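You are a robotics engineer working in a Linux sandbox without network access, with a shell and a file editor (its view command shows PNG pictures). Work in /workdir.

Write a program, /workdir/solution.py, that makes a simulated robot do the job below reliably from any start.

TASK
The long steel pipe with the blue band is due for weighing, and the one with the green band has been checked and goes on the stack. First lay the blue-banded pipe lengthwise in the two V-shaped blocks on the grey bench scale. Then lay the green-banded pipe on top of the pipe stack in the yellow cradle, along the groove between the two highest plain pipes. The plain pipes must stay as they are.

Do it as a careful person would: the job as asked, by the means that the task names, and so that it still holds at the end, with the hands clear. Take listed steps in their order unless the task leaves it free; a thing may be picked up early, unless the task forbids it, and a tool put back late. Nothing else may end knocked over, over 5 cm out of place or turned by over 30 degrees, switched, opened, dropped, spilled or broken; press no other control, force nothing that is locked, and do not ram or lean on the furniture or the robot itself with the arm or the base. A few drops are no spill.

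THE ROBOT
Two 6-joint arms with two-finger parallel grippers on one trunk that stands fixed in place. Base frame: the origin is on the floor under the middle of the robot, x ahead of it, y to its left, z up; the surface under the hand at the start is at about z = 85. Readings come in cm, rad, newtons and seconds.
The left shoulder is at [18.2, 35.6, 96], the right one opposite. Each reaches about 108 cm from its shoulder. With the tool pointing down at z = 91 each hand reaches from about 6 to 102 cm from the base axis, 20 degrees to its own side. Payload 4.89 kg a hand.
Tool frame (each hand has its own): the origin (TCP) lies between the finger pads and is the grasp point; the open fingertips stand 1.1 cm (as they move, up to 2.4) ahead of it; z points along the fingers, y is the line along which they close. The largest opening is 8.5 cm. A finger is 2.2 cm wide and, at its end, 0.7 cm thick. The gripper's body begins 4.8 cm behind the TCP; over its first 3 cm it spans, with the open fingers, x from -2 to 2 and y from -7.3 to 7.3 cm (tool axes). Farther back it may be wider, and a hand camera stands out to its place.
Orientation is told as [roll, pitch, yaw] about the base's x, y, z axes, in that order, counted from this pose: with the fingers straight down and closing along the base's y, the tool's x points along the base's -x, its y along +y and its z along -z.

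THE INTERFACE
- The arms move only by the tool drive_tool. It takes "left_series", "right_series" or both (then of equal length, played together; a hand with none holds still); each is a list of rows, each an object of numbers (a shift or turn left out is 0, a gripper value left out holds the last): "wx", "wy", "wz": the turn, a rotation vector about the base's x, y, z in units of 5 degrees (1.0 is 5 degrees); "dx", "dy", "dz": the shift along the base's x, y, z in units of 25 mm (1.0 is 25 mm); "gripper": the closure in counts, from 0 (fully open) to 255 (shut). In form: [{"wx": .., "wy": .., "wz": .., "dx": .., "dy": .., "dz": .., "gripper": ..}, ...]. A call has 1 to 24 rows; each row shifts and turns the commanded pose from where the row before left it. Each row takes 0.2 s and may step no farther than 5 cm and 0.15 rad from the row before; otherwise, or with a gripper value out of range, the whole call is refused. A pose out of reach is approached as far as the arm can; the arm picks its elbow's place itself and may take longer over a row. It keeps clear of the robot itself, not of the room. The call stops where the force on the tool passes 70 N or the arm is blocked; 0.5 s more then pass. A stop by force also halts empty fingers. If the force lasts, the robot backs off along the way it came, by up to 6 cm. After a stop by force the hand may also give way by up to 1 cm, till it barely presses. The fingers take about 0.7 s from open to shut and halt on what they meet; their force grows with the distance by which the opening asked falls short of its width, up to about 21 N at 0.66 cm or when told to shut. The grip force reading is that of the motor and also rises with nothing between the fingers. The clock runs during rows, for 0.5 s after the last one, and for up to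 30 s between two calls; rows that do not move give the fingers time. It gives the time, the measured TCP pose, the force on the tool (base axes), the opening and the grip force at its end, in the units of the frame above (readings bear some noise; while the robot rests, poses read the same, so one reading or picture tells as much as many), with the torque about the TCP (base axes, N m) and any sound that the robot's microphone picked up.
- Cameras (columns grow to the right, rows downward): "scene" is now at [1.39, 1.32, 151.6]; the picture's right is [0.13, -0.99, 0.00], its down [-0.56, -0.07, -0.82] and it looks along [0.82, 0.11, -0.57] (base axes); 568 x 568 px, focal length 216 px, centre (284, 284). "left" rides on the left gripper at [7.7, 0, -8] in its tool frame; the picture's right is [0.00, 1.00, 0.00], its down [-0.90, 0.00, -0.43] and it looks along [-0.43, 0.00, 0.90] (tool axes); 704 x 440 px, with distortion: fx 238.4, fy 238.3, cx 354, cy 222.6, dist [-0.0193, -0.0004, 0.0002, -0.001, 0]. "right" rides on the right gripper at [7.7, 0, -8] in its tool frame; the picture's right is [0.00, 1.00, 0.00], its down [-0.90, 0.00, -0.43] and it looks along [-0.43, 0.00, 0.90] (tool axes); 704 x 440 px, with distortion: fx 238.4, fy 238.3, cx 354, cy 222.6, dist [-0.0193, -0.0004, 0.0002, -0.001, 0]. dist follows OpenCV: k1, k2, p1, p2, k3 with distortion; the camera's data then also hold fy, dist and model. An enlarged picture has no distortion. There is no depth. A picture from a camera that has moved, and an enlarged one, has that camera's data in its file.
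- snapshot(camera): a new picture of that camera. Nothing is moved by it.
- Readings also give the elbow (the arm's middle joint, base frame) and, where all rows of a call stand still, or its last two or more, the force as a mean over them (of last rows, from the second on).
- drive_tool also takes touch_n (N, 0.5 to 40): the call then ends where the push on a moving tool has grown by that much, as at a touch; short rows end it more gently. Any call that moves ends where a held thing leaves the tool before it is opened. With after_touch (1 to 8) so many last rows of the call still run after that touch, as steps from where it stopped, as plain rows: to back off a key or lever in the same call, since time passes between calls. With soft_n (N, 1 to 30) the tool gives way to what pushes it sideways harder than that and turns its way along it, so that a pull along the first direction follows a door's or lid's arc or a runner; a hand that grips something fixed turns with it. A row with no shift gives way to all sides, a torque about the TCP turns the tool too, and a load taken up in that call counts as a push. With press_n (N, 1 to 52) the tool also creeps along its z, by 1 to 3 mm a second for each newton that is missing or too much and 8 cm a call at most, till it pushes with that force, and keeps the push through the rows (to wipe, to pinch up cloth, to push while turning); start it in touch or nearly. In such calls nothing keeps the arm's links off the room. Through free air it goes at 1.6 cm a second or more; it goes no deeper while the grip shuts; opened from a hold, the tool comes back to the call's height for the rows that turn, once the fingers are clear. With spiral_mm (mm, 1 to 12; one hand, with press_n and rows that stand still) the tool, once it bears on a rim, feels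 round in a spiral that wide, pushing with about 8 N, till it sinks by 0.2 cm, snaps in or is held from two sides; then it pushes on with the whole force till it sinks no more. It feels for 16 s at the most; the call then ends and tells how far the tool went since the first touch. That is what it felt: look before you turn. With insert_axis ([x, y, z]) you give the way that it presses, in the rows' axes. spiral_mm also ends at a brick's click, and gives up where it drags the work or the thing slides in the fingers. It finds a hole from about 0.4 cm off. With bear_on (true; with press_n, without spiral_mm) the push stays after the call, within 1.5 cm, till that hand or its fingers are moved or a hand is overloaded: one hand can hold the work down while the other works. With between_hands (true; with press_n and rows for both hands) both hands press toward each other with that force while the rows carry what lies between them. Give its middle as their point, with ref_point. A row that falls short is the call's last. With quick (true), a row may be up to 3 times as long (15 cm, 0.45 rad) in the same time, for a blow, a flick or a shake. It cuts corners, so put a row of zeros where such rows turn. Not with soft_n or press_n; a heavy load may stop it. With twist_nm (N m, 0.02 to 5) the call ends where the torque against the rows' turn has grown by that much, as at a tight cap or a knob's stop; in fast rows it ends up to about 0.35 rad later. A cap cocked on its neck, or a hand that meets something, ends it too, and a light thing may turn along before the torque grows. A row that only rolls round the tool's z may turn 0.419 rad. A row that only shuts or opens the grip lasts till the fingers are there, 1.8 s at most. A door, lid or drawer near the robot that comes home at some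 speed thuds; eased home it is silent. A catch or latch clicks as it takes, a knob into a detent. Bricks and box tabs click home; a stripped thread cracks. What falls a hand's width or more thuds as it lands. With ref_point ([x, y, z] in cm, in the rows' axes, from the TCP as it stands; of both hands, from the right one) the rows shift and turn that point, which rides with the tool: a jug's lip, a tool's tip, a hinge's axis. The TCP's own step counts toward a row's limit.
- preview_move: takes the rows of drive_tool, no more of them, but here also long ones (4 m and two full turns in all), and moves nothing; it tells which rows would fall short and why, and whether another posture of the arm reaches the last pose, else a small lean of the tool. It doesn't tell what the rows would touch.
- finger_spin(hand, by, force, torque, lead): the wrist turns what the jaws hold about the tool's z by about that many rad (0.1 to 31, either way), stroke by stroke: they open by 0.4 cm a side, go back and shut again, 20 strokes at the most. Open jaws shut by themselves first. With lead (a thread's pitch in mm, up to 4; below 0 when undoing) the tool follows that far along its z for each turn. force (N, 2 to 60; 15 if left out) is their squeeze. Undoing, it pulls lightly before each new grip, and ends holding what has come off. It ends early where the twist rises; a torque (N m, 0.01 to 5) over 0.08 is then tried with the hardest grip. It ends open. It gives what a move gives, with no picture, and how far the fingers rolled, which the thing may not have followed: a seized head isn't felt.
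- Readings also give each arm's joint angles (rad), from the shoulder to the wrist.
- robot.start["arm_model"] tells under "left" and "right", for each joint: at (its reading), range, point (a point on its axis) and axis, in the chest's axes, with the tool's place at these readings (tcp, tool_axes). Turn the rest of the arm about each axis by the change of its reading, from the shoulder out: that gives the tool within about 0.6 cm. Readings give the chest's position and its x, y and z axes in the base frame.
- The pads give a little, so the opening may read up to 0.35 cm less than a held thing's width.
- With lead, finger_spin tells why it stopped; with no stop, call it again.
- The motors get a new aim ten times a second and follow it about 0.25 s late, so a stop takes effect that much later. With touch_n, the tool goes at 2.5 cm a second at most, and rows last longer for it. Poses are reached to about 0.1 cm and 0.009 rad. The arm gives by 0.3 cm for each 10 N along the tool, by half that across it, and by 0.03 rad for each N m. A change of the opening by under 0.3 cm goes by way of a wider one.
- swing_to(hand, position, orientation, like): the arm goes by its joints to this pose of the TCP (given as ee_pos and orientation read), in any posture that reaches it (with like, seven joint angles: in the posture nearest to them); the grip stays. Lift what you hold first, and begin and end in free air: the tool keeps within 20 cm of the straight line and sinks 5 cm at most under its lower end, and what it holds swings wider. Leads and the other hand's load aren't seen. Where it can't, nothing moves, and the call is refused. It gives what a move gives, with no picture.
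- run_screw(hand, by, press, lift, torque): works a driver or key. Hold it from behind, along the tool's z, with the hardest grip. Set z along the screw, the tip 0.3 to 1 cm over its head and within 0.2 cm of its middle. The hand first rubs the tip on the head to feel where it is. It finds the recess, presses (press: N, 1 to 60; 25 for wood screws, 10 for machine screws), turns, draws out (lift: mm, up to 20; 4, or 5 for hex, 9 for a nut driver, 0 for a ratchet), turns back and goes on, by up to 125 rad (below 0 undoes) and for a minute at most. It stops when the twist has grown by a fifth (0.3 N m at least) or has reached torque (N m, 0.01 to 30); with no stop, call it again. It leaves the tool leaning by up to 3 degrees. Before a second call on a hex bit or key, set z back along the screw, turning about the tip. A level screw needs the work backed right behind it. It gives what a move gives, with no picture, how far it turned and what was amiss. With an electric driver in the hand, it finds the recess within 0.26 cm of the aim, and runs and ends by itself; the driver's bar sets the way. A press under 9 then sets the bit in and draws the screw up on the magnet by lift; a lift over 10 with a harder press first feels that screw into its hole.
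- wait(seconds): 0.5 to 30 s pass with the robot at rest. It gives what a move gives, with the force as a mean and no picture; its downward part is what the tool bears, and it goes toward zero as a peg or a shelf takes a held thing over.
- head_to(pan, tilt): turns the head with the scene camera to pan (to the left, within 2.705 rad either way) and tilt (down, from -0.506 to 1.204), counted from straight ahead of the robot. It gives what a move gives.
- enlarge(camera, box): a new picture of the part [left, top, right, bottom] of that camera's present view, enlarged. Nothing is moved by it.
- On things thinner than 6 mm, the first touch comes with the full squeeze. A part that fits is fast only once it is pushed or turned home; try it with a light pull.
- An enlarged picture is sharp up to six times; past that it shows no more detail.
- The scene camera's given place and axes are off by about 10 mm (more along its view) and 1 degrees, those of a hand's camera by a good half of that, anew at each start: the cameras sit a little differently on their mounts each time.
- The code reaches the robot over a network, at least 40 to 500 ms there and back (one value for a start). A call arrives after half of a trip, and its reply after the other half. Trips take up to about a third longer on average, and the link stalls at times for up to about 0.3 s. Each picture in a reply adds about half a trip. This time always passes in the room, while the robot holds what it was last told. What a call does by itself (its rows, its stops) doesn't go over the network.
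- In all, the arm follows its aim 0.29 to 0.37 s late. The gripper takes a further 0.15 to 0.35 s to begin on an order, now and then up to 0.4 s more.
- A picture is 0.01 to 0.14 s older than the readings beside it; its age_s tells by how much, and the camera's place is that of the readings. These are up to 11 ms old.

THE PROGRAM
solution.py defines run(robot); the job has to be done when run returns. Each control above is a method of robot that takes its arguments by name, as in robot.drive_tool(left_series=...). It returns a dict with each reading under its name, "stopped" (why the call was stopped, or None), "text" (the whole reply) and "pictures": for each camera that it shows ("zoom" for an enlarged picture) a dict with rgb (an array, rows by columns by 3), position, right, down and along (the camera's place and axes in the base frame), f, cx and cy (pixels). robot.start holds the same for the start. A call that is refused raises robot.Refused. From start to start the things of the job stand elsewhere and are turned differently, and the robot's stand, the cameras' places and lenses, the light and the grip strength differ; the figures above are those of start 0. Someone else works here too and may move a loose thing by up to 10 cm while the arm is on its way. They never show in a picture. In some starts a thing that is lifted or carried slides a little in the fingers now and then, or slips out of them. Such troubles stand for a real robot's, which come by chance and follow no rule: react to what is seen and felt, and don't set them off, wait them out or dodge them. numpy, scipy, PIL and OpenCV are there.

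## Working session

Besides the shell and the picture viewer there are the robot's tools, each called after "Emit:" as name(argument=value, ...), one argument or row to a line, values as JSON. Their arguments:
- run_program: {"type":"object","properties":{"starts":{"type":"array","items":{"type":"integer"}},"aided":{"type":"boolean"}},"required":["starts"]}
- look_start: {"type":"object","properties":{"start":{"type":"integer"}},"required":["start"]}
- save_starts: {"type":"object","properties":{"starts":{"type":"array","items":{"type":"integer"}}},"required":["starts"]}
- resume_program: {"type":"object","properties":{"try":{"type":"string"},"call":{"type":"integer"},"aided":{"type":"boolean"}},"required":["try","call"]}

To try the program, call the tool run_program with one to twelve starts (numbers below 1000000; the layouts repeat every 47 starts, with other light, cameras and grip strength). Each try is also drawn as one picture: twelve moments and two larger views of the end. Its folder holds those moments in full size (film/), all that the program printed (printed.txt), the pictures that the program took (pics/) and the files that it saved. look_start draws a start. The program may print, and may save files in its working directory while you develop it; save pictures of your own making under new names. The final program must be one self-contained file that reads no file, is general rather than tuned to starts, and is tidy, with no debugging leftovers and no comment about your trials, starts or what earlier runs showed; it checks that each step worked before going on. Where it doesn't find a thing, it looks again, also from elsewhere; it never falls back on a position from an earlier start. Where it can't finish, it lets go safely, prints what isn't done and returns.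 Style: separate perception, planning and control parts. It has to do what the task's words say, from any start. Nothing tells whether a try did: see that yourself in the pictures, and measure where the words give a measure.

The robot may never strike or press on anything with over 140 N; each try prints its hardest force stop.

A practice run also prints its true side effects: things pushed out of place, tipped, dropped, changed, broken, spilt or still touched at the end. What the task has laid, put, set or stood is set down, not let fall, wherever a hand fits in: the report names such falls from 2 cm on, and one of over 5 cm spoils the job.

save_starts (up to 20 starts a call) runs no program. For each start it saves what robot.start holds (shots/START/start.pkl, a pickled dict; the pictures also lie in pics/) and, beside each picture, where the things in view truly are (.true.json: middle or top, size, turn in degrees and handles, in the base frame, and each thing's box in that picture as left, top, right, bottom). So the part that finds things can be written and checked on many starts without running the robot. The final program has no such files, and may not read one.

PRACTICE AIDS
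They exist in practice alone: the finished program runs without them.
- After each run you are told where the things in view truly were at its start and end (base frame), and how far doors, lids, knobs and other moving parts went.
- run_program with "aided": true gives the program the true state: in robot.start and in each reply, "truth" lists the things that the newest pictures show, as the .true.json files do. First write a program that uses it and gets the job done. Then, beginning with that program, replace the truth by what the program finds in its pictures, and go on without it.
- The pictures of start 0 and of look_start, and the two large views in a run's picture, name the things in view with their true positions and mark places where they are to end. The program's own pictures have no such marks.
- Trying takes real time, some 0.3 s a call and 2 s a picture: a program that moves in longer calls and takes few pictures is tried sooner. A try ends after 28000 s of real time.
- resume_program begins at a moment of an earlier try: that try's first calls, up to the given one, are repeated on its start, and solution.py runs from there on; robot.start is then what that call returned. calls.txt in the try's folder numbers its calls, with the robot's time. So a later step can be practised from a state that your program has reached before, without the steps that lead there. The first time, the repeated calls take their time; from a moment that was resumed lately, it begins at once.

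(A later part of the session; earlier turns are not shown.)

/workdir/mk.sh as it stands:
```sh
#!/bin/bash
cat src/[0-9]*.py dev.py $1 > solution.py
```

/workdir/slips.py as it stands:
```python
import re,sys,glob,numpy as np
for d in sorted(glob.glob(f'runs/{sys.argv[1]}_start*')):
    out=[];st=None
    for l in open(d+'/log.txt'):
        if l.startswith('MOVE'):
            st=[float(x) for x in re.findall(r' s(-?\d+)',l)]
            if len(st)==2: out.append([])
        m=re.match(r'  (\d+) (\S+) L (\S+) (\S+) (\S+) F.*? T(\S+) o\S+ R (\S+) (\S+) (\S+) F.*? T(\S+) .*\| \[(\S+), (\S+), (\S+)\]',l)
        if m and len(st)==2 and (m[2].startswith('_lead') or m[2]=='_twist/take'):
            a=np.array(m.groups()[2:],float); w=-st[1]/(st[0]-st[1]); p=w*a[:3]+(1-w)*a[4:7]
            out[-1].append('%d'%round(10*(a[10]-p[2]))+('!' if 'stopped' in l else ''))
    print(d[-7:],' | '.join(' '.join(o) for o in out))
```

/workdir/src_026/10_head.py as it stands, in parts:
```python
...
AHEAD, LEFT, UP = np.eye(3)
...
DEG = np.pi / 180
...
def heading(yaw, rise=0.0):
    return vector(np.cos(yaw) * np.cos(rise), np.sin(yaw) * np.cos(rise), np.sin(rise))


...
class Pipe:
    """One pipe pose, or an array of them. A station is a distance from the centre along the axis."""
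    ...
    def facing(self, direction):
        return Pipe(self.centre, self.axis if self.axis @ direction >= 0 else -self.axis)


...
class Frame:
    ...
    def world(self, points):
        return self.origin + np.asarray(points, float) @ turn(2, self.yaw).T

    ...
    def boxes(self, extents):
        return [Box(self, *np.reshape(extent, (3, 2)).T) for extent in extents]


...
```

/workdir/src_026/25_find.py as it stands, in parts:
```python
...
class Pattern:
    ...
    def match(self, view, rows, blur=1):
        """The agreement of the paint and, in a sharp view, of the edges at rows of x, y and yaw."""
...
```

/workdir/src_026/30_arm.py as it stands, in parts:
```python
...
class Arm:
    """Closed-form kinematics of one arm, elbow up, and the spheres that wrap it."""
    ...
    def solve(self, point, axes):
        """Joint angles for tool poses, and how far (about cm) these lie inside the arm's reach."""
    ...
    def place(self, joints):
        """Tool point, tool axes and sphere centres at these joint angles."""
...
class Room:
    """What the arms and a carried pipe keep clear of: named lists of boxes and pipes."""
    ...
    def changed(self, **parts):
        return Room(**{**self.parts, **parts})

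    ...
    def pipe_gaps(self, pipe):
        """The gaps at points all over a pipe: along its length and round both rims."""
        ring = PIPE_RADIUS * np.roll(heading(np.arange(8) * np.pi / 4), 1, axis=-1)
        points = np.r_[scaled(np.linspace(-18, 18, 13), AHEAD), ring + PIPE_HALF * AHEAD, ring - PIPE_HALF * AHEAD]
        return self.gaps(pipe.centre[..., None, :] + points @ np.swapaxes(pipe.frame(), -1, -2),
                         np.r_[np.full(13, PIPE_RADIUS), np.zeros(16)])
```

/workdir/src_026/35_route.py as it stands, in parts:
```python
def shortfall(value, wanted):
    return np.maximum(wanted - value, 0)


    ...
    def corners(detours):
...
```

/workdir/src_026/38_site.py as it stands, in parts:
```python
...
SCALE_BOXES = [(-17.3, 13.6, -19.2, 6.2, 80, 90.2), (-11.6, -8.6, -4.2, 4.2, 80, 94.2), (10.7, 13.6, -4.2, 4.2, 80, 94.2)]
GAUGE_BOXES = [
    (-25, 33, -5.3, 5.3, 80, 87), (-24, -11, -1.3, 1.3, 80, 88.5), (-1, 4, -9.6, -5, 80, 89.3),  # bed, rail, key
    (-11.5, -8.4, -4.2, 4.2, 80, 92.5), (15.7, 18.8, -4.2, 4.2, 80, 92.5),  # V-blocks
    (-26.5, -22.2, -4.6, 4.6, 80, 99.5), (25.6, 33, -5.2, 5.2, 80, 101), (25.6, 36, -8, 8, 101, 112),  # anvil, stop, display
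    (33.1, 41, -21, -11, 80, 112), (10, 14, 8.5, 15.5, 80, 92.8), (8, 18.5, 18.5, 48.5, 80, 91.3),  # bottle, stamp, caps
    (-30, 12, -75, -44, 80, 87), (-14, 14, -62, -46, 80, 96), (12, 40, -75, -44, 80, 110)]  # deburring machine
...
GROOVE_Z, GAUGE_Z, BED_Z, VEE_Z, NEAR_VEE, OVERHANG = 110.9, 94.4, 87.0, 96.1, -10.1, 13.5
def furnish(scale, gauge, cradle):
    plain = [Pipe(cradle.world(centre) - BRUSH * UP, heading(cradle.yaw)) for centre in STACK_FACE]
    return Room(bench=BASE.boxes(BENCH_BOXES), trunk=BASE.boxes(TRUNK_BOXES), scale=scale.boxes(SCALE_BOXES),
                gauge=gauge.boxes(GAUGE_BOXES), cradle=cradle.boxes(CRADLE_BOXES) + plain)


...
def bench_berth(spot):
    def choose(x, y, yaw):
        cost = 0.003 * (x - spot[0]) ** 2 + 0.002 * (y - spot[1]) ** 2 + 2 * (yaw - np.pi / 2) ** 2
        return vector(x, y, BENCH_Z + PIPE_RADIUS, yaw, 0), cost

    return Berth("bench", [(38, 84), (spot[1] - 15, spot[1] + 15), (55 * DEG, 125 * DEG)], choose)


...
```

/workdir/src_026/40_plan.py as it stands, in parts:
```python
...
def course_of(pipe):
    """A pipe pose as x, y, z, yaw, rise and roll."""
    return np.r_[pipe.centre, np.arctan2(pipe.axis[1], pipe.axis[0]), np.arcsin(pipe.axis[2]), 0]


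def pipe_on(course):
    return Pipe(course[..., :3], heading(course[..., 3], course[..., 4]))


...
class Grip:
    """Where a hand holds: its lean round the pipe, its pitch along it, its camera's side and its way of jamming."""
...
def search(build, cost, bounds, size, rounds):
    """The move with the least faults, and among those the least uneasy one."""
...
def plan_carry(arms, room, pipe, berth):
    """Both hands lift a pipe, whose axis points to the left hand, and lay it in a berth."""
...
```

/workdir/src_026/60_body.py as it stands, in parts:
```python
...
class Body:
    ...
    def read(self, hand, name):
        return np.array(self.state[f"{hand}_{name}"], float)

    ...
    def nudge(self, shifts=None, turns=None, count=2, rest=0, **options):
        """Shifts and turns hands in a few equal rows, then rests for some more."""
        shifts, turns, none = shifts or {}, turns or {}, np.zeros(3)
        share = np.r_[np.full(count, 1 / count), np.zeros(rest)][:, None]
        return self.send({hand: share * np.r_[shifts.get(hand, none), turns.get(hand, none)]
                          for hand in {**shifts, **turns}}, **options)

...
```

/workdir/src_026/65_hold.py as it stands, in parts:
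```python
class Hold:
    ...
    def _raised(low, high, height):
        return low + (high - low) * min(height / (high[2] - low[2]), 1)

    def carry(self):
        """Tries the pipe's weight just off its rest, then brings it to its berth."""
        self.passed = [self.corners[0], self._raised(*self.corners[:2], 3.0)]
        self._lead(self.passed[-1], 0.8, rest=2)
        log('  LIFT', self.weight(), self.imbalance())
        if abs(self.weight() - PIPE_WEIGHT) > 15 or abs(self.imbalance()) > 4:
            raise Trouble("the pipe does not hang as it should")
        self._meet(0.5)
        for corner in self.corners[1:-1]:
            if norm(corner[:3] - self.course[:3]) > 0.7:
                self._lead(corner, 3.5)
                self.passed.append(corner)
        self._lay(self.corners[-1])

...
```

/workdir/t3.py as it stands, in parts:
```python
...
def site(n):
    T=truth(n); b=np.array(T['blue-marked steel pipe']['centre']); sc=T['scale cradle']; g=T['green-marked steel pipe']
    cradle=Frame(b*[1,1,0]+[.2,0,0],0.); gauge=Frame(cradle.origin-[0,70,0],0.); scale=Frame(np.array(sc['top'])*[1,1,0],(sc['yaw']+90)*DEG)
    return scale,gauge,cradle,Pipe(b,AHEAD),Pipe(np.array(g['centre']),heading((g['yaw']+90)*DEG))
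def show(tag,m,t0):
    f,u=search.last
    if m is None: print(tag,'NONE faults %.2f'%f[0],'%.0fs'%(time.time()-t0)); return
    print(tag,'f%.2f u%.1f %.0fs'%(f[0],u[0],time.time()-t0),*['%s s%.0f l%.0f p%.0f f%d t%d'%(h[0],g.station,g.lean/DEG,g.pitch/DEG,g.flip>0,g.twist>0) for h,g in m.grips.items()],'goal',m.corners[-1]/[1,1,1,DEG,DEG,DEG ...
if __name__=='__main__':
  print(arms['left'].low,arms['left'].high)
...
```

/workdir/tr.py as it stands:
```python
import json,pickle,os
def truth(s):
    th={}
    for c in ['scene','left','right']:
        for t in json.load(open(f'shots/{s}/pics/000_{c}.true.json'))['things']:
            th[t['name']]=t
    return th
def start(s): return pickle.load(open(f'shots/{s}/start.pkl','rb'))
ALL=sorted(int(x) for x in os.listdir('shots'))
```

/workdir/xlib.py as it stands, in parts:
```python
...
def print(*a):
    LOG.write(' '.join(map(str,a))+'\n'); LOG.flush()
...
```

Emit:
run_program(
  starts=[249,281,283,321],
  aided=true,
)

```text
start 249: the program ran to its end; ended at 662 s after 260 calls; force stops 0; side effects: none; picture: runs/027_start249/film.png
truly, at the start (base frame, cm): blue-marked steel pipe middle [75.8, 40.0, 110.9], turned -90.0 degrees; scale cradle top [63.7, -50.9, 92.3], turned -90.0 degrees; green-marked steel pipe middle [79.4, -34.5, 92.6], turned 116.0 degrees; pipe stack top top [76.0, 40.0, 107.1], turned -90.0 degrees
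truly, at the end (base frame, cm): blue-marked steel pipe middle [63.2, -51.6, 96.2], turned 91.0 degrees; scale cradle top [63.6, -51.6, 92.3], turned -89.0 degrees; green-marked steel pipe middle [76.2, 40.0, 110.9], turned -90.0 degrees; tare key middle [49.4, -64.4, 89.6], slid to -0.0 (shut 0.0, open 0.4); scale power key middle [49.5, -68.4, 89.6], slid to -0.0 (shut 0.0, open 0.4)
truly, parts that move: gauge anvil slides from 0 (shut) to 62 (open) mm: -0 at the start, -0 to -0 on the way, -0 at the end; tare key slides from 0 (shut) to 4 (open) mm: -0 at the start, -0 to -0 on the way, -0 at the end; scale power key slides from 0 (shut) to 4 (open) mm: -0 at the start, -0 to -0 on the way, -0 at the end; gauge power key slides from 0 (shut) to 4 (open) mm: 3.3 at the start, -0 to 3.3 on the way, -0 at the end; degreaser spray trigger turns from 0 (shut) to 20 (open) degrees: -0 at the start, -0 to -0 on the way, -0 at the end; left bench drawer slides from 0 (shut) to 340 (open) mm: 0 at the start, 0 to 0 on the way, 0 at the end; deburrer hood turns from 0 (shut) to 100 (open) degrees: -0 at the start, -0 to -0 on the way, -0 at the end; deburrer switch turns from -9 (shut) to 9 (open) degrees: -9 at the start, -9 to -9 on the way, -9 at the end
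Looking again: the pipe does not hang as it should.
Looking again: the pipe does not hang as it should.
Done: the blue pipe lies in the scale's V-blocks and the green one on the stack.

start 281: the program ran to its end; ended at 642 s after 229 calls; force stops 2, the hardest at 70 N; side effects: none; picture: runs/027_start281/film.png
truly, at the start (base frame, cm): blue-marked steel pipe middle [80.8, 40.0, 110.9], turned -90.0 degrees; scale cradle top [93.9, -50.6, 92.3], turned -90.0 degrees; green-marked steel pipe middle [82.9, -33.5, 92.9], turned 39.0 degrees
truly, at the end (base frame, cm): blue-marked steel pipe middle [92.3, -50.6, 96.2], turned 90.0 degrees; green-marked steel pipe middle [81.2, 40.0, 110.9], turned -90.0 degrees
truly, parts that move: gauge anvil slides from 0 (shut) to 62 (open) mm: -0 at the start, -0 to -0 on the way, -0 at the end; gauge power key slides from 0 (shut) to 4 (open) mm: -0 at the start, -0 to -0 on the way, -0 at the end; tare key slides from 0 (shut) to 4 (open) mm: -0 at the start, -0 to -0 on the way, -0 at the end; scale power key slides from 0 (shut) to 4 (open) mm: -0 at the start, -0 to -0 on the way, -0 at the end; left bench drawer slides from 0 (shut) to 340 (open) mm: 0 at the start, 0 to 0 on the way, 0 at the end; deburrer hood turns from 0 (shut) to 100 (open) degrees: -0 at the start, -0 to -0 on the way, -0 at the end; degreaser spray trigger turns from 0 (shut) to 20 (open) degrees: -0 at the start, -0 to -0 on the way, -0 at the end; wire wheel turns from 0 (shut) to 360 (open) degrees: 0 at the start, 0 to 0 on the way, 0 at the end
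Looking again: the pipe slipped out of a hand.
Done: the blue pipe lies in the scale's V-blocks and the green one on the stack.

start 283: the program ran to its end; ended at 631 s after 224 calls; force stops 0; side effects: none; picture: runs/027_start283/film.png
truly, at the start (base frame, cm): blue-marked steel pipe middle [80.8, 45.0, 110.9], turned -90.0 degrees; scale cradle top [88.5, -45.5, 92.3], turned -90.0 degrees; green-marked steel pipe middle [84.8, -25.0, 94.4], turned -90.0 degrees; pipe stack top top [81.0, 45.0, 107.1], turned -90.0 degrees
truly, at the end (base frame, cm): blue-marked steel pipe middle [88.6, -45.5, 96.2], turned 90.0 degrees; scale cradle top [88.5, -45.5, 92.3], turned -90.0 degrees; green-marked steel pipe middle [81.2, 45.0, 110.9], turned 90.0 degrees
truly, parts that move: gauge anvil slides from 0 (shut) to 62 (open) mm: -0 at the start, -0 to -0 on the way, -0 at the end; tare key slides from 0 (shut) to 4 (open) mm: -0 at the start, -0 to -0 on the way, -0 at the end; scale power key slides from 0 (shut) to 4 (open) mm: -0 at the start, -0 to -0 on the way, -0 at the end; gauge power key slides from 0 (shut) to 4 (open) mm: -0 at the start, -0 to -0 on the way, -0 at the end; left bench drawer slides from 0 (shut) to 340 (open) mm: 0 at the start, 0 to 0 on the way, 0 at the end; deburrer hood turns from 0 (shut) to 100 (open) degrees: -0 at the start, -0 to -0 on the way, -0 at the end; degreaser spray trigger turns from 0 (shut) to 20 (open) degrees: -0 at the start, -0 to -0 on the way, -0 at the end; wire wheel turns from 0 (shut) to 360 (open) degrees: 0 at the start, 0 to 0 on the way, 0 at the end
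Done: the blue pipe lies in the scale's V-blocks and the green one on the stack.

start 321: the program ran to its end; ended at 542 s after 215 calls; force stops 0; side effects: none; picture: runs/027_start321/film.png
truly, at the start (base frame, cm): blue-marked steel pipe middle [80.8, 40.0, 110.9], turned -90.0 degrees; scale cradle top [83.0, -50.5, 92.3], turned -90.0 degrees; green-marked steel pipe middle [84.9, -30.0, 94.4], turned -90.0 degrees
truly, at the end (base frame, cm): blue-marked steel pipe middle [83.3, -50.5, 96.2], turned 90.0 degrees; green-marked steel pipe middle [81.1, 40.0, 111.0], turned 90.0 degrees
truly, parts that move: gauge anvil slides from 0 (shut) to 62 (open) mm: -0 at the start, -0 to -0 on the way, -0 at the end; tare key slides from 0 (shut) to 4 (open) mm: -0 at the start, -0 to -0 on the way, -0 at the end; gauge power key slides from 0 (shut) to 4 (open) mm: -0 at the start, -0 to -0 on the way, -0 at the end; scale power key slides from 0 (shut) to 4 (open) mm: -0 at the start, -0 to -0 on the way, -0 at the end; left bench drawer slides from 0 (shut) to 340 (open) mm: 0 at the start, 0 to 0 on the way, 0 at the end; deburrer hood turns from 0 (shut) to 100 (open) degrees: -0 at the start, -0 to -0 on the way, -0 at the end; wire wheel turns from 0 (shut) to 360 (open) degrees: 0 at the start, 0 to 0 on the way, 0 at the end; degreaser spray trigger turns from 0 (shut) to 20 (open) degrees: -0 at the start, -0 to -0 on the way, -0 at the end
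Done: the blue pipe lies in the scale's V-blocks and the green one on the stack.
```

```bash
cd /workdir; cp clean_026.py solution.py; for n in 249 281 283 321; do echo == $n; grep -B3 -A3 "passed its" runs/027_start$n/log.txt | cut -c1-175; done; python slips.py 027
```

```text
== 249
== 281
  433 _meet/carry L 64.3 -27.5 99.4 F[2, 1, -1] T2.6 o8.49 R 85.2 -34.6 95.2 F[-1, -2, -45] T-2.7 o8.54 | [82.3, -33.4, 96.6]  
  435 _lead/carry L 60.0 -27.6 111.6 F[4, 1, -1] T2.8 o8.50 R 80.9 -34.8 107.7 F[-4, 0, -45] T-2.7 o8.54 | [78.0, -33.6, 109.1]  
  439 _lead/carry L 50.1 11.8 96.2 F[-1, 2, -2] T2.9 o8.50 R 64.7 -5.3 94.6 F[1, -2, -44] T-2.7 o8.54 | [62.7, -2.8, 95.5]  
  442 _lead/carry L 46.9 22.2 92.7 F[2, 3, -5] T1.0 o8.36 R 49.7 -0.2 92.9 F[-2, -4, -43] T-1.4 o8.38 | [49.4, 3.0, 92.2] stopped in row 9 (right hand): the force on the tool 
  444 _twist/_keep_tight L 46.3 22.4 90.3 F[-1, 2, -24] T0.6 o8.13 R 49.9 0.4 96.3 F[1, -1, 0] T0.0 o0.01 | [49.7, 3.4, 89.8] stopped in row 3 (right hand): the force on the t
  446 _twist/_keep_tight L 46.1 22.4 90.4 F[-4, -1, -24] T1.7 o8.13 | [49.7, 3.4, 89.8]  
  448 settle/put_down L 46.3 22.5 89.4 F[-5, 5, -22] T2.3 o8.13 | [49.7, 3.5, 89.3]  
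  450 settle/put_down L 46.2 22.5 88.5 F[-9, 2, -1] T2.4 o8.13 | [49.7, 3.5, 88.8]  
== 283
== 321
tart249 9 8 7 8 6 6 | 9 6 6 5 5 | 7 6 6 5 | 47 36 36 21 | 42 20 7 8 4 5 | 10 10 10 9 6 6
tart281 9 8 5 5 5 | 10 9 6 6 5 | 9 9 9 7 -7! | 10 9 9 6 6
tart283 9 8 8 4 0 0 | 10 9 7 -1 -2 | 8 6 3 -1 -1 -1 | 9 8 7 4 5
tart321 10 9 9 3 2 3 | 10 9 5 -4 -4 | 8 9 8 4 1 0 | 10 9 8 5 6
```

```bash
cd /workdir; grep -E "^(MOVE|TROUBLE|SEE|  LIFT)" runs/027_start249/log.txt | cut -c1-200 | tail -24; awk '/SEE v22/,/LIFT/' runs/027_start249/log.txt | cut -c1-160; awk '/SEE v28/,/LIFT/' runs/027_start249/log.txt | cut -c1-160 | tail -6; grep MOVE runs/027_start281/log.txt | cut -c1-200
```

```text
SEE v16 blue [[1.0, 1.0], [0.9, 1.0], [0.8, 1.0]] [43.9, -2.74, 88.89] [-96.59, -0.18] err [0.0, -0.04, 0.09]
MOVE blue f0.00 u3.9 l s19 l3 p-1 f1 t1 r s-8 l-6 p-0 f1 t0 goal [63.2, -50.82, 96.1, 181.13, 0.0, 31.99] z [88.8, 91.8, 100.1, 100.11, 96.1]
  LIFT 45.4 -0.37
SEE v18 scale [63.77, -50.96] 0.06 [63.7, -50.9, 92.3]
SEE v20 blue [[1.0, 1.0], [0.9, 0.9], [1.0, 1.0]] [63.43, -50.87, 96.35] [0.08, 0.11] err [0.23, 0.03, 0.15]
SEE v22 green [[0.9, 1.0], [0.8, 0.9], [0.8, 0.9]] [79.65, -34.36, 92.73] [18.45, 8.79] err [0.25, 0.14, 0.13]
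MOVE green f0.18 u7.4 l s3 l43 p-3 f1 t0 r s-10 l10 p5 f1 t1 goal [46.19, 4.72, 88.8, -272.49, 0.0, -17.28] z [92.73, 110.73, 99.81, 91.83, 88.8]
  LIFT 53.9 4.57
TROUBLE the pipe does not hang as it should
SEE v26 green [[0.9, 1.0], [0.8, 0.9], [0.8, 0.9]] [77.99, -34.8, 92.46] [18.76, 9.42] err [0.29, 0.1, 0.06]
MOVE green f1.12 u6.0 l s17 l25 p6 f1 t0 r s-11 l14 p-0 f1 t1 goal [45.64, 7.08, 88.8, -268.02, 0.0, -17.13] z [92.46, 110.46, 105.61, 91.8, 88.8]
  LIFT 64.5 6.33
TROUBLE the pipe does not hang as it should
SEE v30 green [[0.9, 1.0], [0.8, 0.9], [0.9, 0.9]] [77.05, -35.28, 93.2] [18.07, 6.37] err [0.35, 0.12, 0.2]
MOVE green f0.00 u4.3 l s15 l26 p1 f1 t0 r s-10 l13 p-0 f1 t1 goal [46.11, 4.78, 88.8, -271.22, 0.0, -16.55] z [93.2, 111.2, 96.78, 91.95, 88.8]
  LIFT 33.1 -1.99
SEE v32 green [[1.0, 1.0], [1.0, 1.0], [0.8, 1.0]] [45.74, 5.73, 89.01] [-91.09, -0.31] err [0.04, -0.17, 0.21]
MOVE green f0.00 u6.0 l s12 l-3 p-0 f0 t0 r s-19 l22 p-0 f0 t1 goal [61.99, 40.12, 110.9, -0.2, 0.0, 9.81] z [88.8, 95.99, 109.2, 114.4, 110.9]
  LIFT 45.4 0.04
SEE v34 green [[0.9, 1.0], [0.9, 0.9], [0.8, 0.9]] [62.18, 40.01, 111.17] [179.95, -0.56] err [0.08, 0.01, 0.17]
MOVE green f0.00 u0.7 l s-10 l0 p-0 f0 t1 goal [76.29, 40.06, 110.9, -0.2, 0.0, 0.0] z [110.9, 110.9]
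SEE v36 green [[0.9, 1.0], [0.9, 0.9], [0.8, 0.9]] [76.29, 39.92, 110.75] [179.65, 0.32] err [0.09, -0.08, -0.15]
SEE v38 scale [63.48, -51.58] 1.89 [63.6, -51.6, 92.3]
SEE v40 blue [[0.9, 1.0], [0.9, 0.9], [1.0, 1.0]] [63.27, -51.54, 96.36] [1.29, 0.09] err [0.07, 0.06, 0.16]
SEE v22 green [[0.9, 1.0], [0.8, 0.9], [0.8, 0.9]] [79.65, -34.36, 92.73] [18.45, 8.79] err [0.25, 0.14, 0.13]
MOVE green f0.18 u7.4 l s3 l43 p-3 f1 t0 r s-10 l10 p5 f1 t1 goal [46.19, 4.72, 88.8, -272.49, 0.0, -17.28] z [92.73, 110.73, 99.81, 91.83, 88.8]
  284 go_straight/take L 74.1 -31.4 97.0 F[0, -1, 0] T0.0 o8.52 R 88.1 -30.4 100.8 F[0, 0, 0] T-0.0 o8.52 | [79.4, -34.5, 92.6]  
  289 _straddle/take L 77.0 -36.1 91.6 F[0, 1, -1] T0.0 o8.52 | [79.4, -34.5, 92.6] stopped in row 23 (left hand): the force on the tool changed by as muc 
  290 _straddle/take L 76.9 -36.0 91.6 F[0, 0, 0] T-0.0 o8.52 | [79.4, -34.5, 92.6]  
  296 _straddle/take R 89.0 -31.4 93.3 F[-1, 0, 1] T0.0 o8.52 | [79.4, -34.5, 92.6] stopped in row 23 (right hand): the force on the tool changed by as mu 
  297 _straddle/take R 89.0 -31.4 93.5 F[0, 0, 0] T0.0 o8.52 | [79.4, -34.5, 92.6]  
  299 take/lay_on_bench L 76.9 -36.0 91.5 F[-3, 5, 0] T0.1 o7.61 R 89.0 -31.4 93.5 F[-1, -1, 1] T0.3 o7.66 | [79.4, -34.5, 92.6]  
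  302 _twist/take L 77.0 -35.9 91.5 F[-3, 11, 0] T3.0 o8.48 R 88.9 -31.5 93.3 F[-2, -4, 0] T-3.0 o8.46 | [79.2, -34.5, 92.6]  
  305 _lead/carry L 75.8 -36.3 92.5 F[26, -12, -31] T3.9 o8.57 R 87.6 -32.0 95.2 F[24, -12, -23] T-2.7 o8.48 | [78.0, -35.0, 93.7]  
  LIFT 53.9 4.57
MOVE blue f0.00 u0.7 l s-11 l0 p-0 f0 t0 goal [67.58, 40.13, 110.9, 0.08, 0.0, 0.0] z [110.9, 110.9]
MOVE blue f0.00 u6.3 l s11 l8 p-1 f0 t0 r s-19 l29 p-1 f0 t1 goal [44.76, 1.98, 88.8, 93.37, 0.0, -11.47] z [110.9, 114.18, 114.18, 91.81, 88.8]
MOVE blue f0.00 u4.3 l s18 l3 p-2 f1 t1 r s-11 l-3 p-0 f1 t0 goal [67.3, -48.34, 93.07, 172.61, -11.32, 15.16] z [88.8, 91.8, 92.9, 97.51, 93.07]
MOVE blue f0.00 u0.0 r s-18 l-0 p-0 f0 t0 goal [91.47, -50.51, 96.1, -0.33, 0.0, 0.0] z [92.74, 94.88, 96.18, 96.1, 96.1]
MOVE green f0.00 u6.9 l s19 l32 p-3 f1 t0 r s-3 l10 p-3 f1 t1 goal [47.03, 4.1, 88.8, 91.72, 0.0, -13.11] z [92.61, 107.73, 94.5, 92.34, 88.8]
MOVE green f0.00 u6.2 l s12 l-3 p-0 f0 t1 r s-18 l20 p-1 f0 t0 goal [66.58, 40.13, 110.9, 0.08, 0.0, 11.55] z [88.8, 91.8, 111.4, 113.96, 110.9]
MOVE green f0.00 u0.6 l s-10 l-0 p0 f0 t0 goal [81.08, 40.15, 110.9, 0.08, 0.0, 0.0] z [110.9, 110.9]
```

```bash
cd /workdir; cat > t10.py <<'E'
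exec(open('t3.py').read().split("if __name__")[0])
import re
from multiprocessing import Pool
def pose(n):
    for f in sorted(glob.glob('runs/0[12]*/log.txt'),reverse=True):
        if int(re.search(r'start(\d+)',f)[1])%47==n:
            L=[l for l in open(f) if re.match(r'SEE v\d+ green \[\[',l) and 'NONE' not in l]
            if len(L)>1:
                m=re.search(r'\]\] \[(.*?)\] \[(.*?)\]',L[1]); c=np.array(eval(m[1])); y,r=np.array(eval(m[2]))*DEG
                return Pipe(c,heading(y,r))
def one(n):
    scale,gauge,cradle,blue,g0=site(n); g=pose(n) or g0; g=g.facing([g.centre[1]/40,1,0])
    room=furnish(scale,gauge,cradle).changed(b=[Pipe(scale.world([0,0,VEE_Z]),heading(scale.yaw))])
    m=plan_carry(arms,room,g,bench_berth([47,cradle.origin[1]-38])); c=m.corners; d=c[1]-c[0]
    gaps=[room.pipe_gaps(pipe_on(c[0]+d/d[2]*h)) for h in (0,1,2)]
    return '%d f%.2f u%.1f slant %.2f %.2f lift %.0f closing %.2f %.2f '%(n,m.faults,search.last[1][0],d[0]/d[2],d[1]/d[2],d[2],*[shortfall(x,np.minimum(gaps[0],1)).max() for x in gaps[1:]])+' '.join('s%.0f l%.0f'%(g.station,g.lean/DEG) for g in m.grips.values())
with Pool(2) as p: print('\n'.join(p.map(one,[14,9,10,16,24,28,30,35,46,4,12,21,39,22])))
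E
time python t10.py
```

```text
14 f0.20 u7.1 slant -0.40 0.00 lift 18 closing 0.06 0.13 s3 l43 s-19 l33
9 f0.00 u5.6 slant -0.44 -0.07 lift 18 closing 0.07 0.00 s19 l27 s-5 l5
10 f0.00 u1.7 slant 0.19 0.70 lift 6 closing 0.00 0.00 s15 l0 s-15 l0
16 f0.00 u4.4 slant -0.06 0.70 lift 8 closing 0.00 0.00 s7 l26 s-9 l-12
24 f0.00 u5.2 slant -0.56 -0.34 lift 13 closing 0.00 0.00 s19 l28 s-5 l5
28 f0.00 u3.2 slant -0.50 -0.00 lift 11 closing 0.00 0.00 s19 l17 s-6 l11
30 f0.00 u3.8 slant -0.42 -0.15 lift 13 closing 0.00 0.00 s19 l12 s-7 l6
35 f0.00 u6.1 slant 0.19 0.70 lift 8 closing 0.00 0.00 s13 l14 s-9 l-11
46 f0.00 u7.0 slant -0.34 -0.03 lift 13 closing 0.03 0.00 s19 l32 s-3 l10
4 f0.00 u1.8 slant 0.00 0.00 lift 10 closing 0.00 0.00 s17 l-11 s-17 l-5
12 f0.00 u4.0 slant -0.50 0.32 lift 13 closing 0.00 0.00 s9 l39 s-7 l8
21 f0.00 u5.2 slant -0.46 0.32 lift 13 closing 0.00 0.00 s9 l40 s-6 l8
39 f0.00 u5.1 slant -0.45 0.33 lift 13 closing 0.00 0.00 s9 l40 s-6 l8
22 f0.00 u4.3 slant 0.33 0.70 lift 6 closing 0.00 0.00 s5 l26 s-9 l-3
real	0m34.346s
user	1m4.752s
sys	0m0.225s
```

```bash
cd /workdir; python - <<'E'
s=open('src/65_hold.py').read()
s=s.replace('''        """Tries the pipe's weight just off its rest, then brings it to its berth."""
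        self.passed = [self.corners[0], self._raised(*self.corners[:2], 3.0)]
''','''        """Takes up the weight straight upwards, tries it just off the pipe's rest, then brings the pipe to its berth."""
        self.body.nudge(dict.fromkeys(self.grips, 1.2 * UP), count=3)
        self.passed = [self.corners[0], self._raised(*self.corners[:2], 2.2)]
''')
open('src/65_hold.py','w').write(s)
E
./mk.sh; echo built
```

```text
built
```

Emit:
run_program(
  starts=[249,155,202,281],
  aided=true,
)

```text
start 249: the program ran to its end; ended at 636 s after 262 calls; force stops 3, the hardest at 70 N; side effects: none; picture: runs/028_start249/film.png
truly, at the start (base frame, cm): blue-marked steel pipe middle [75.8, 40.0, 110.9], turned -90.0 degrees; scale cradle top [63.7, -50.9, 92.3], turned -90.0 degrees; green-marked steel pipe middle [79.4, -34.5, 92.6], turned 116.0 degrees; pipe stack top top [76.0, 40.0, 107.1], turned -90.0 degrees
truly, at the end (base frame, cm): blue-marked steel pipe middle [63.7, -50.9, 96.2], turned 90.0 degrees; scale cradle top [63.7, -50.9, 92.3], turned -90.0 degrees; green-marked steel pipe middle [76.2, 40.0, 110.9], turned -90.0 degrees; tare key middle [49.2, -63.5, 89.6], slid to -0.0 (shut 0.0, open 0.4); scale power key middle [49.3, -67.5, 89.6], slid to -0.0 (shut 0.0, open 0.4)
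truly, parts that move: gauge anvil slides from 0 (shut) to 62 (open) mm: -0 at the start, -0 to -0 on the way, -0 at the end; tare key slides from 0 (shut) to 4 (open) mm: -0 at the start, -0 to -0 on the way, -0 at the end; scale power key slides from 0 (shut) to 4 (open) mm: -0 at the start, -0 to -0 on the way, -0 at the end; gauge power key slides from 0 (shut) to 4 (open) mm: 3.3 at the start, -0 to 3.3 on the way, -0 at the end; degreaser spray trigger turns from 0 (shut) to 20 (open) degrees: -0 at the start, -0 to -0 on the way, -0 at the end; left bench drawer slides from 0 (shut) to 340 (open) mm: 0 at the start, 0 to 0 on the way, 0 at the end; deburrer hood turns from 0 (shut) to 100 (open) degrees: -0 at the start, -0 to -0 on the way, -0 at the end; deburrer switch turns from -9 (shut) to 9 (open) degrees: -9 at the start, -9 to -9 on the way, -9 at the end
Looking again: the pipe's way is blocked.
Done: the blue pipe lies in the scale's V-blocks and the green one on the stack.

start 155: the program ran to its end; ended at 488 s after 197 calls; force stops 0; side effects: none; picture: runs/028_start155/film.png
truly, at the start (base frame, cm): blue-marked steel pipe middle [75.8, 40.0, 110.9], turned -90.0 degrees; scale cradle top [63.7, -50.9, 92.3], turned -90.0 degrees; green-marked steel pipe middle [79.4, -34.5, 92.6], turned 116.0 degrees; pipe stack top top [76.0, 40.0, 107.1], turned -90.0 degrees
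truly, at the end (base frame, cm): blue-marked steel pipe middle [63.1, -50.9, 96.2], turned 90.0 degrees; scale cradle top [63.7, -50.9, 92.3], turned -90.0 degrees; green-marked steel pipe middle [76.1, 40.0, 110.9], turned -90.0 degrees; tare key middle [49.2, -63.5, 89.6], slid to -0.0 (shut 0.0, open 0.4); scale power key middle [49.3, -67.5, 89.6], slid to -0.0 (shut 0.0, open 0.4)
truly, parts that move: gauge anvil slides from 0 (shut) to 62 (open) mm: -0 at the start, -0 to -0 on the way, -0 at the end; tare key slides from 0 (shut) to 4 (open) mm: -0 at the start, -0 to -0 on the way, -0 at the end; scale power key slides from 0 (shut) to 4 (open) mm: -0 at the start, -0 to -0 on the way, -0 at the end; gauge power key slides from 0 (shut) to 4 (open) mm: 3.3 at the start, -0 to 3.3 on the way, -0 at the end; degreaser spray trigger turns from 0 (shut) to 20 (open) degrees: -0 at the start, -0 to -0 on the way, -0 at the end; left bench drawer slides from 0 (shut) to 340 (open) mm: 0 at the start, 0 to 0 on the way, 0 at the end; deburrer hood turns from 0 (shut) to 100 (open) degrees: -0 at the start, -0 to -0 on the way, -0 at the end; deburrer switch turns from -9 (shut) to 9 (open) degrees: -9 at the start, -9 to -9 on the way, -9 at the end
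Done: the blue pipe lies in the scale's V-blocks and the green one on the stack.

start 202: the program ran to its end; ended at 553 s after 221 calls; force stops 3, the hardest at 72 N; side effects: none; picture: runs/028_start202/film.png
truly, at the start (base frame, cm): blue-marked steel pipe middle [75.8, 40.0, 110.9], turned -90.0 degrees; scale cradle top [63.7, -50.9, 92.3], turned -90.0 degrees; green-marked steel pipe middle [79.4, -34.5, 92.6], turned 116.0 degrees; pipe stack top top [76.0, 40.0, 107.1], turned -90.0 degrees
truly, at the end (base frame, cm): blue-marked steel pipe middle [63.3, -51.1, 96.2], turned 91.0 degrees; scale cradle top [63.6, -51.1, 92.3], turned -89.0 degrees; green-marked steel pipe middle [76.1, 40.0, 110.9], turned -90.0 degrees; tare key middle [49.3, -63.7, 89.6], slid to -0.0 (shut 0.0, open 0.4); scale power key middle [49.3, -67.7, 89.6], slid to -0.0 (shut 0.0, open 0.4)
truly, parts that move: gauge anvil slides from 0 (shut) to 62 (open) mm: -0 at the start, -0 to -0 on the way, -0 at the end; tare key slides from 0 (shut) to 4 (open) mm: -0 at the start, -0 to -0 on the way, -0 at the end; scale power key slides from 0 (shut) to 4 (open) mm: -0 at the start, -0 to -0 on the way, -0 at the end; gauge power key slides from 0 (shut) to 4 (open) mm: 3.3 at the start, -0 to 3.3 on the way, -0 at the end; degreaser spray trigger turns from 0 (shut) to 20 (open) degrees: -0 at the start, -0 to -0 on the way, -0 at the end; left bench drawer slides from 0 (shut) to 340 (open) mm: 0 at the start, 0 to 0 on the way, 0 at the end; deburrer hood turns from 0 (shut) to 100 (open) degrees: -0 at the start, -0 to -0 on the way, -0 at the end; deburrer switch turns from -9 (shut) to 9 (open) degrees: -9 at the start, -9 to -9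 on the way, -9 at the end
Done: the blue pipe lies in the scale's V-blocks and the green one on the stack.

start 281: the program ran to its end; ended at 616 s after 221 calls; force stops 0; side effects: none; picture: runs/028_start281/film.png
truly, at the start (base frame, cm): blue-marked steel pipe middle [80.8, 40.0, 110.9], turned -90.0 degrees; scale cradle top [93.9, -50.6, 92.3], turned -90.0 degrees; green-marked steel pipe middle [82.9, -33.5, 92.9], turned 39.0 degrees
truly, at the end (base frame, cm): blue-marked steel pipe middle [91.7, -50.6, 96.2], turned 90.0 degrees; green-marked steel pipe middle [81.4, 40.0, 110.9], turned -90.0 degrees
truly, parts that move: gauge anvil slides from 0 (shut) to 62 (open) mm: -0 at the start, -0 to -0 on the way, -0 at the end; gauge power key slides from 0 (shut) to 4 (open) mm: -0 at the start, -0 to -0 on the way, -0 at the end; tare key slides from 0 (shut) to 4 (open) mm: -0 at the start, -0 to -0 on the way, -0 at the end; scale power key slides from 0 (shut) to 4 (open) mm: -0 at the start, -0 to -0 on the way, -0 at the end; left bench drawer slides from 0 (shut) to 340 (open) mm: 0 at the start, 0 to 0 on the way, 0 at the end; deburrer hood turns from 0 (shut) to 100 (open) degrees: -0 at the start, -0 to -0 on the way, -0 at the end; degreaser spray trigger turns from 0 (shut) to 20 (open) degrees: -0 at the start, -0 to -0 on the way, -0 at the end; wire wheel turns from 0 (shut) to 360 (open) degrees: 0 at the start, 0 to 0 on the way, 0 at the end
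Done: the blue pipe lies in the scale's V-blocks and the green one on the stack.
```

```bash
cd /workdir; cp clean_026.py solution.py; for n in 249 155 202 281; do echo == $n; grep -E -B1 "^  LIFT" runs/028_start$n/log.txt | grep -v "^--" | paste - - | sed 's/|.*LIFT/LIFT/' | cut -c1-150;  grep -E "TROUBLE|passed its|OOR" runs/028_start$n/log.txt | cut -c1-170; done; python slips.py 028
```

```text
== 249
  123 _lead/carry L 75.5 39.1 113.4 F[-4, 0, -23] T-3.3 o8.39 R 44.1 39.4 113.5 F[4, 0, -23] T3.9 o8.43 LIFT 46.4 0.72
  204 _lead/carry L 44.1 23.1 91.4 F[0, -2, -16] T-3.0 o8.47 R 45.8 -5.1 91.2 F[0, 2, -30] T3.0 o8.49 LIFT 46.1 -0.32
  364 _lead/carry L 60.1 -40.3 92.6 F[2, -4, -9] T2.9 o8.52 R 86.6 -31.8 96.3 F[2, -6, -33] T-3.2 o8.40 LIFT 42.2 -0.48
  455 _lead/carry L 62.7 -39.5 94.4 F[-5, 4, -18] T2.2 o8.51 R 86.9 -31.4 96.1 F[6, -3, -29] T-3.4 o8.39 LIFT 46.6 0.51
  529 _lead/carry L 45.6 17.5 91.2 F[0, -3, -26] T-2.9 o8.47 R 45.4 -13.8 91.4 F[-1, 2, -21] T3.1 o8.48 LIFT 46.7 0.18
  367 _lead/carry L 59.0 -40.0 93.5 F[6, -4, -8] T1.1 o8.40 R 85.4 -31.6 97.1 F[2, -6, -33] T-0.6 o8.23 | [63.7, -50.9, 96.2] stopped in row 4 (left hand): the force on t
  371 _lead/carry L 58.1 -39.7 93.5 F[5, -3, -15] T1.2 o8.16 R 83.8 -31.1 99.2 F[-1, -3, -35] T-0.9 o8.16 | [63.7, -50.9, 96.2] stopped in row 4 (left hand): the force on
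TROUBLE the pipe's way is blocked
  534 _lead/carry L 60.9 14.7 109.3 F[-3, 0, -28] T-0.8 o8.51 R 40.3 -8.8 109.5 F[2, 0, -20] T1.2 o8.60 | [53.0, 5.6, 109.3] stopped in row 10 (left hand): the force on t
  555 leave L 74.1 39.9 110.2 F[0, 0, 0] T0.0 o8.51 R 42.8 40.0 110.8 F[1, 0, 0] T-0.0 o8.52 | [62.1, 40.0, 111.0]  OOR
== 155
  117 _lead/carry L 75.9 38.5 113.2 F[-5, -2, -30] T2.6 o8.54 R 44.5 38.9 113.8 F[5, 2, -16] T-3.6 o8.60 LIFT 46.2 0.27
  199 _lead/carry L 45.6 16.8 91.3 F[-1, 2, -15] T-2.3 o8.53 R 42.5 -10.2 91.2 F[1, -2, -32] T2.7 o8.57 LIFT 47.2 0.24
  306 _lead/carry L 63.9 -39.6 93.1 F[2, -2, -16] T2.9 o8.60 R 87.7 -31.8 96.5 F[-2, 2, -31] T-2.1 o8.60 LIFT 46.5 0.04
  378 _lead/carry L 45.4 19.0 91.3 F[4, 0, -25] T-3.6 o8.57 R 45.9 -12.1 91.4 F[-4, 0, -21] T2.7 o8.60 LIFT 45.9 0.44
== 202
  126 _lead/carry L 75.4 38.6 113.4 F[0, 1, -22] T-3.1 o8.54 R 43.9 38.9 113.4 F[-1, -2, -25] T4.4 o8.43 LIFT 46.7 -0.15
  227 _lead/carry L 45.5 16.9 91.3 F[-2, 2, -14] T-3.2 o8.46 R 43.2 -10.3 91.3 F[2, -2, -32] T3.8 o8.53 LIFT 46.2 -0.06
  348 _lead/carry L 76.1 -36.2 92.4 F[15, 3, -39] T3.9 o8.57 R 97.1 -29.3 97.4 F[12, -3, -15] T-1.5 o8.39 LIFT 53.4 2.17
  431 _lead/carry L 46.4 19.3 91.3 F[0, 5, -24] T-3.1 o8.38 R 46.2 -12.4 91.2 F[-1, -6, -22] T3.0 o8.49 LIFT 45.8 0.05
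  333 _twist/take L 76.5 -36.0 91.4 F[-1, 2, 3] T0.6 o8.18 R 97.8 -28.8 94.9 F[1, 0, 1] T-1.1 o7.96 | [79.3, -34.5, 92.6] stopped in row 7 (left hand): the force on the t
  350 _lead/carry L 75.8 -36.2 92.0 F[1, -5, -16] T0.7 o8.45 R 97.0 -29.2 96.6 F[8, 4, -20] T-0.6 o8.27 | [78.5, -34.8, 93.2] stopped in row 3 (left hand): the force on t
  379 leave/lay_on_bench L 46.6 10.6 87.9 F[-1, 0, -1] T0.0 o8.52 R 47.0 -12.3 88.3 F[1, 0, 0] T-0.0 o8.50 | [46.5, 7.3, 88.8] stopped in row 1 (left hand): the force on 
== 281
  137 _lead/carry L 78.6 38.5 113.3 F[-3, -2, -24] T-3.7 o8.43 R 48.4 38.9 113.6 F[3, 2, -22] T3.6 o8.47 LIFT 46.4 0.08
  239 _lead/carry L 47.8 16.4 91.5 F[2, -3, -19] T-4.7 o8.62 R 45.9 -13.0 91.4 F[-2, 2, -27] T4.0 o8.47 LIFT 46.4 0.32
  419 _lead/carry L 64.0 -27.6 98.4 F[0, -4, -12] T-3.3 o8.42 R 85.6 -34.9 93.8 F[1, 4, -34] T3.8 o8.39 LIFT 45.4 -0.22
  493 _lead/carry L 46.1 16.6 91.3 F[2, 3, -25] T-4.3 o8.51 R 47.1 -14.4 91.3 F[-2, -1, -22] T3.9 o8.47 LIFT 47.7 -0.37
tart155 9 8 8 5 2 2 | 10 10 9 4 -1 -2 | 44 11 7 3 3 3 | 10 10 9 5 4 4
tart202 9 9 9 9 9 10 | 10 9 9 9 8 8 | 7! 6 6! 5 4 4 4 | 10 9 10 9 8 9
tart249 10 10 9 7 -1 -2 | 10 9 9 3 0 1 | 43 11 3! -12! 4 15 | 35 7 8 7 3 3 | 10 9 5 -1! 0 -1 -1
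tart281 9 9 9 9 7 6 | 10 9 9 -1 -3 -2 | 8 9 3 -4 -4 -4 | 10 10 9 7 0 0
```

```bash
cd /workdir; cat > t11.py <<'E'
exec(open('t3.py').read().split("if __name__")[0])
import re
scale,gauge,cradle,blue,g0=site(14)
names='bed rail key vee1 vee2 anvil stop display bottle stamp caps d1 d2 d3'.split()
things=dict(zip(names,gauge.boxes(GAUGE_BOXES))); things['blue']=Pipe(scale.world([0,0,VEE_Z]),AHEAD); things['scale']=scale.boxes(SCALE_BOXES)[0]
for run,slant in (('028_start249',(-.55,.1)),('028_start202',(-.45,-.05)),('027_start249',(-.5,-.15)),('025_start155',(-.5,0))):
    L=open(f'runs/{run}/log.txt').read().split('\n')
    print(run,[l for l in L if 'gauge' in l][0])
    for i,l in enumerate(L):
        if l.startswith('MOVE green') and l.count(' s')==2 and '88.8, -2' in l:
            m=re.search(r'\]\] \[(.*?)\] \[(.*?)\]',L[i-1]); c=np.array(eval(m[1])); y,r=np.array(eval(m[2]))*DEG
            p=Pipe(c,heading(y,r)).facing([-1,0,0]); print(l[:85])
            s,le,pi,f,t=map(float,re.search(r' l s(\S+) l(\S+) p(\S+) f(\S+) t(\S+)',l).groups()); g=Grip(s,le*DEG,pi*DEG,f-.5,t-.5)
            for h in (0,2,4,6,9):
                q,sl=arms['left'].solve(*g.pose(course_of(p)+h*np.r_[slant,1,0,0,0],1.0)); sp=arms['left'].place(q)[2]
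                G=sorted((Room(a=[b]).gaps(sp,Arm.RADII).min(),k,Room(a=[b]).gaps(sp,Arm.RADII).argmin()) for k,b in things.items())[:2]
                print('   h',h,'slack %.1f'%sl,' '.join('%s:%.1f(#%d)'%(k,v,j) for v,k,j in G))
E
python t11.py; grep -A1 -B3 "333 _twist" runs/028_start202/log.txt | cut -c1-260
```

```text
028_start249 SEE v8 gauge [76.96, -29.73] -0.32 
MOVE green f0.62 u5.8 l s19 l25 p5 f1 t0 r s-9 l18 p-1 f1 t1 goal [45.71, 6.97, 88.8,
   h 0 slack 1.2 scale:0.1(#25) bed:1.0(#21)
   h 2 slack 1.7 anvil:0.7(#17) bed:2.1(#24)
   h 4 slack 2.2 anvil:-0.4(#17) blue:2.6(#25)
   h 6 slack 2.5 anvil:-1.5(#17) blue:2.7(#25)
   h 9 slack 2.9 anvil:-1.5(#19) blue:3.9(#25)
MOVE green f0.00 u3.8 l s17 l30 p-0 f1 t0 r s-9 l18 p-1 f1 t1 goal [46.2, 5.01, 88.8,
   h 0 slack 2.8 anvil:1.8(#17) bed:2.2(#24)
   h 2 slack 3.3 anvil:0.7(#17) blue:2.8(#25)
   h 4 slack 3.7 anvil:-0.4(#17) blue:3.1(#25)
   h 6 slack 4.1 anvil:-0.9(#19) blue:3.9(#25)
   h 9 slack 4.5 anvil:0.1(#21) blue:5.7(#25)
028_start202 SEE v8 gauge [76.95, -30.4] -0.17 
MOVE green f0.71 u8.2 l s3 l43 p-3 f1 t0 r s-19 l33 p-3 f1 t1 goal [46.72, 6.99, 88.8
   h 0 slack 1.1 bed:-0.1(#24) key:0.4(#26)
   h 2 slack 1.4 key:1.0(#26) vee1:1.7(#17)
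   h 4 slack 1.8 vee1:1.9(#19) key:2.2(#24)
   h 6 slack 2.0 vee1:2.6(#19) key:4.2(#24)
   h 9 slack 2.3 vee1:4.5(#26) anvil:6.0(#0)
027_start249 SEE v8 gauge [76.92, -29.79] -0.19 
MOVE green f0.18 u7.4 l s3 l43 p-3 f1 t0 r s-10 l10 p5 f1 t1 goal [46.19, 4.72, 88.8,
   h 0 slack 1.0 key:0.4(#26) bed:0.4(#24)
   h 2 slack 1.3 key:1.0(#24) vee1:2.0(#17)
   h 4 slack 1.5 vee1:2.1(#19) key:2.6(#24)
   h 6 slack 1.7 vee1:3.0(#19) key:4.7(#24)
   h 9 slack 1.8 vee1:4.9(#26) anvil:6.0(#0)
MOVE green f1.12 u6.0 l s17 l25 p6 f1 t0 r s-11 l14 p-0 f1 t1 goal [45.64, 7.08, 88.8
   h 0 slack 1.3 scale:-0.2(#25) bed:0.5(#21)
   h 2 slack 1.3 anvil:0.9(#17) scale:1.5(#25)
   h 4 slack 1.3 anvil:-0.1(#17) blue:1.9(#22)
   h 6 slack 1.2 anvil:-1.0(#17) blue:1.3(#25)
   h 9 slack 1.0 anvil:-0.2(#19) blue:1.7(#25)
MOVE green f0.00 u4.3 l s15 l26 p1 f1 t0 r s-10 l13 p-0 f1 t1 goal [46.11, 4.78, 88.8
   h 0 slack 1.4 bed:1.5(#24) scale:1.6(#25)
   h 2 slack 1.4 anvil:1.5(#17) blue:2.5(#25)
   h 4 slack 1.3 anvil:0.5(#17) blue:1.9(#25)
   h 6 slack 1.2 anvil:-0.1(#17) blue:2.0(#25)
   h 9 slack 0.9 anvil:0.4(#19) blue:3.2(#25)
025_start155 SEE v8 gauge [79.05, -30.34] -0.73 
MOVE green f0.89 u6.0 l s15 l29 p7 f1 t0 r s-12 l14 p0 f1 t1 goal [47.79, 6.31, 88.8,
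   h 0 slack 1.2 bed:0.4(#21) vee1:0.8(#19)
   h 2 slack 1.5 bed:1.6(#24) vee1:1.8(#19)
   h 4 slack 1.8 vee1:3.0(#21) blue:3.4(#25)
   h 6 slack 2.0 anvil:2.4(#17) blue:3.4(#25)
   h 9 slack 2.2 anvil:1.4(#19) blue:4.3(#25)
MOVE green f1.14 u6.2 l s13 l31 p6 f1 t0 r s-12 l17 p2 f1 t1 goal [47.73, 6.37, 88.8,
   h 0 slack 1.2 vee1:-1.1(#19) bed:0.0(#24)
   h 2 slack 1.5 vee1:-0.1(#19) bed:1.4(#24)
   h 4 slack 1.8 vee1:0.9(#21) bed:3.3(#24)
   h 6 slack 2.1 vee1:2.0(#24) blue:4.0(#25)
   h 9 slack 2.3 anvil:3.3(#19) vee1:4.5(#24)
MOVE green f0.90 u5.8 l s17 l27 p7 f1 t0 r s-11 l14 p-0 f1 t1 goal [47.13, 6.03, 88.8
   h 0 slack 1.3 bed:0.4(#21) scale:0.5(#25)
   h 2 slack 1.6 bed:1.7(#24) scale:2.2(#25)
   h 4 slack 1.8 anvil:1.5(#17) blue:2.8(#25)
   h 6 slack 2.0 anvil:0.5(#17) blue:2.7(#25)
   h 9 slack 2.2 anvil:-0.5(#19) blue:3.6(#25)
MOVE green f0.00 u4.7 l s14 l27 p0 f1 t0 r s-11 l13 p0 f1 t1 goal [47.47, 6.64, 88.8,
   h 0 slack 1.2 bed:1.1(#24) vee1:1.5(#19)
   h 2 slack 1.4 vee1:2.6(#21) bed:2.8(#24)
   h 4 slack 1.6 anvil:2.4(#17) blue:3.3(#25)
   h 6 slack 1.8 anvil:1.6(#17) blue:3.6(#25)
   h 9 slack 1.9 anvil:1.2(#19) blue:5.0(#25)
  327 _straddle/take R 97.8 -28.9 94.9 F[0, 0, 1] T0.0 o8.53 | [79.3, -34.5, 92.6] stopped in row 12 (right hand): the force on the tool changed by as mu 
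  328 _straddle/take R 97.8 -28.8 95.0 F[0, 0, -1] T-0.0 o8.53 | [79.3, -34.5, 92.6]  
  331 take/lay_on_bench L 76.7 -35.9 91.6 F[2, -4, 1] T0.0 o7.65 R 97.8 -28.8 95.0 F[-2, -1, 1] T-0.1 o7.58 | [79.3, -34.5, 92.6]  
  333 _twist/take L 76.5 -36.0 91.4 F[-1, 2, 3] T0.6 o8.18 R 97.8 -28.8 94.9 F[1, 0, 1] T-1.1 o7.96 | [79.3, -34.5, 92.6] stopped in row 7 (left hand): the force on the tool passed its limit a 
  334 _twist/_tighten L 76.5 -36.1 91.4 F[4, -1, 0] T1.5 o8.11 R 97.8 -28.9 94.9 F[1, -2, 1] T-2.7 o7.98 | [79.2, -34.5, 92.6]  
```

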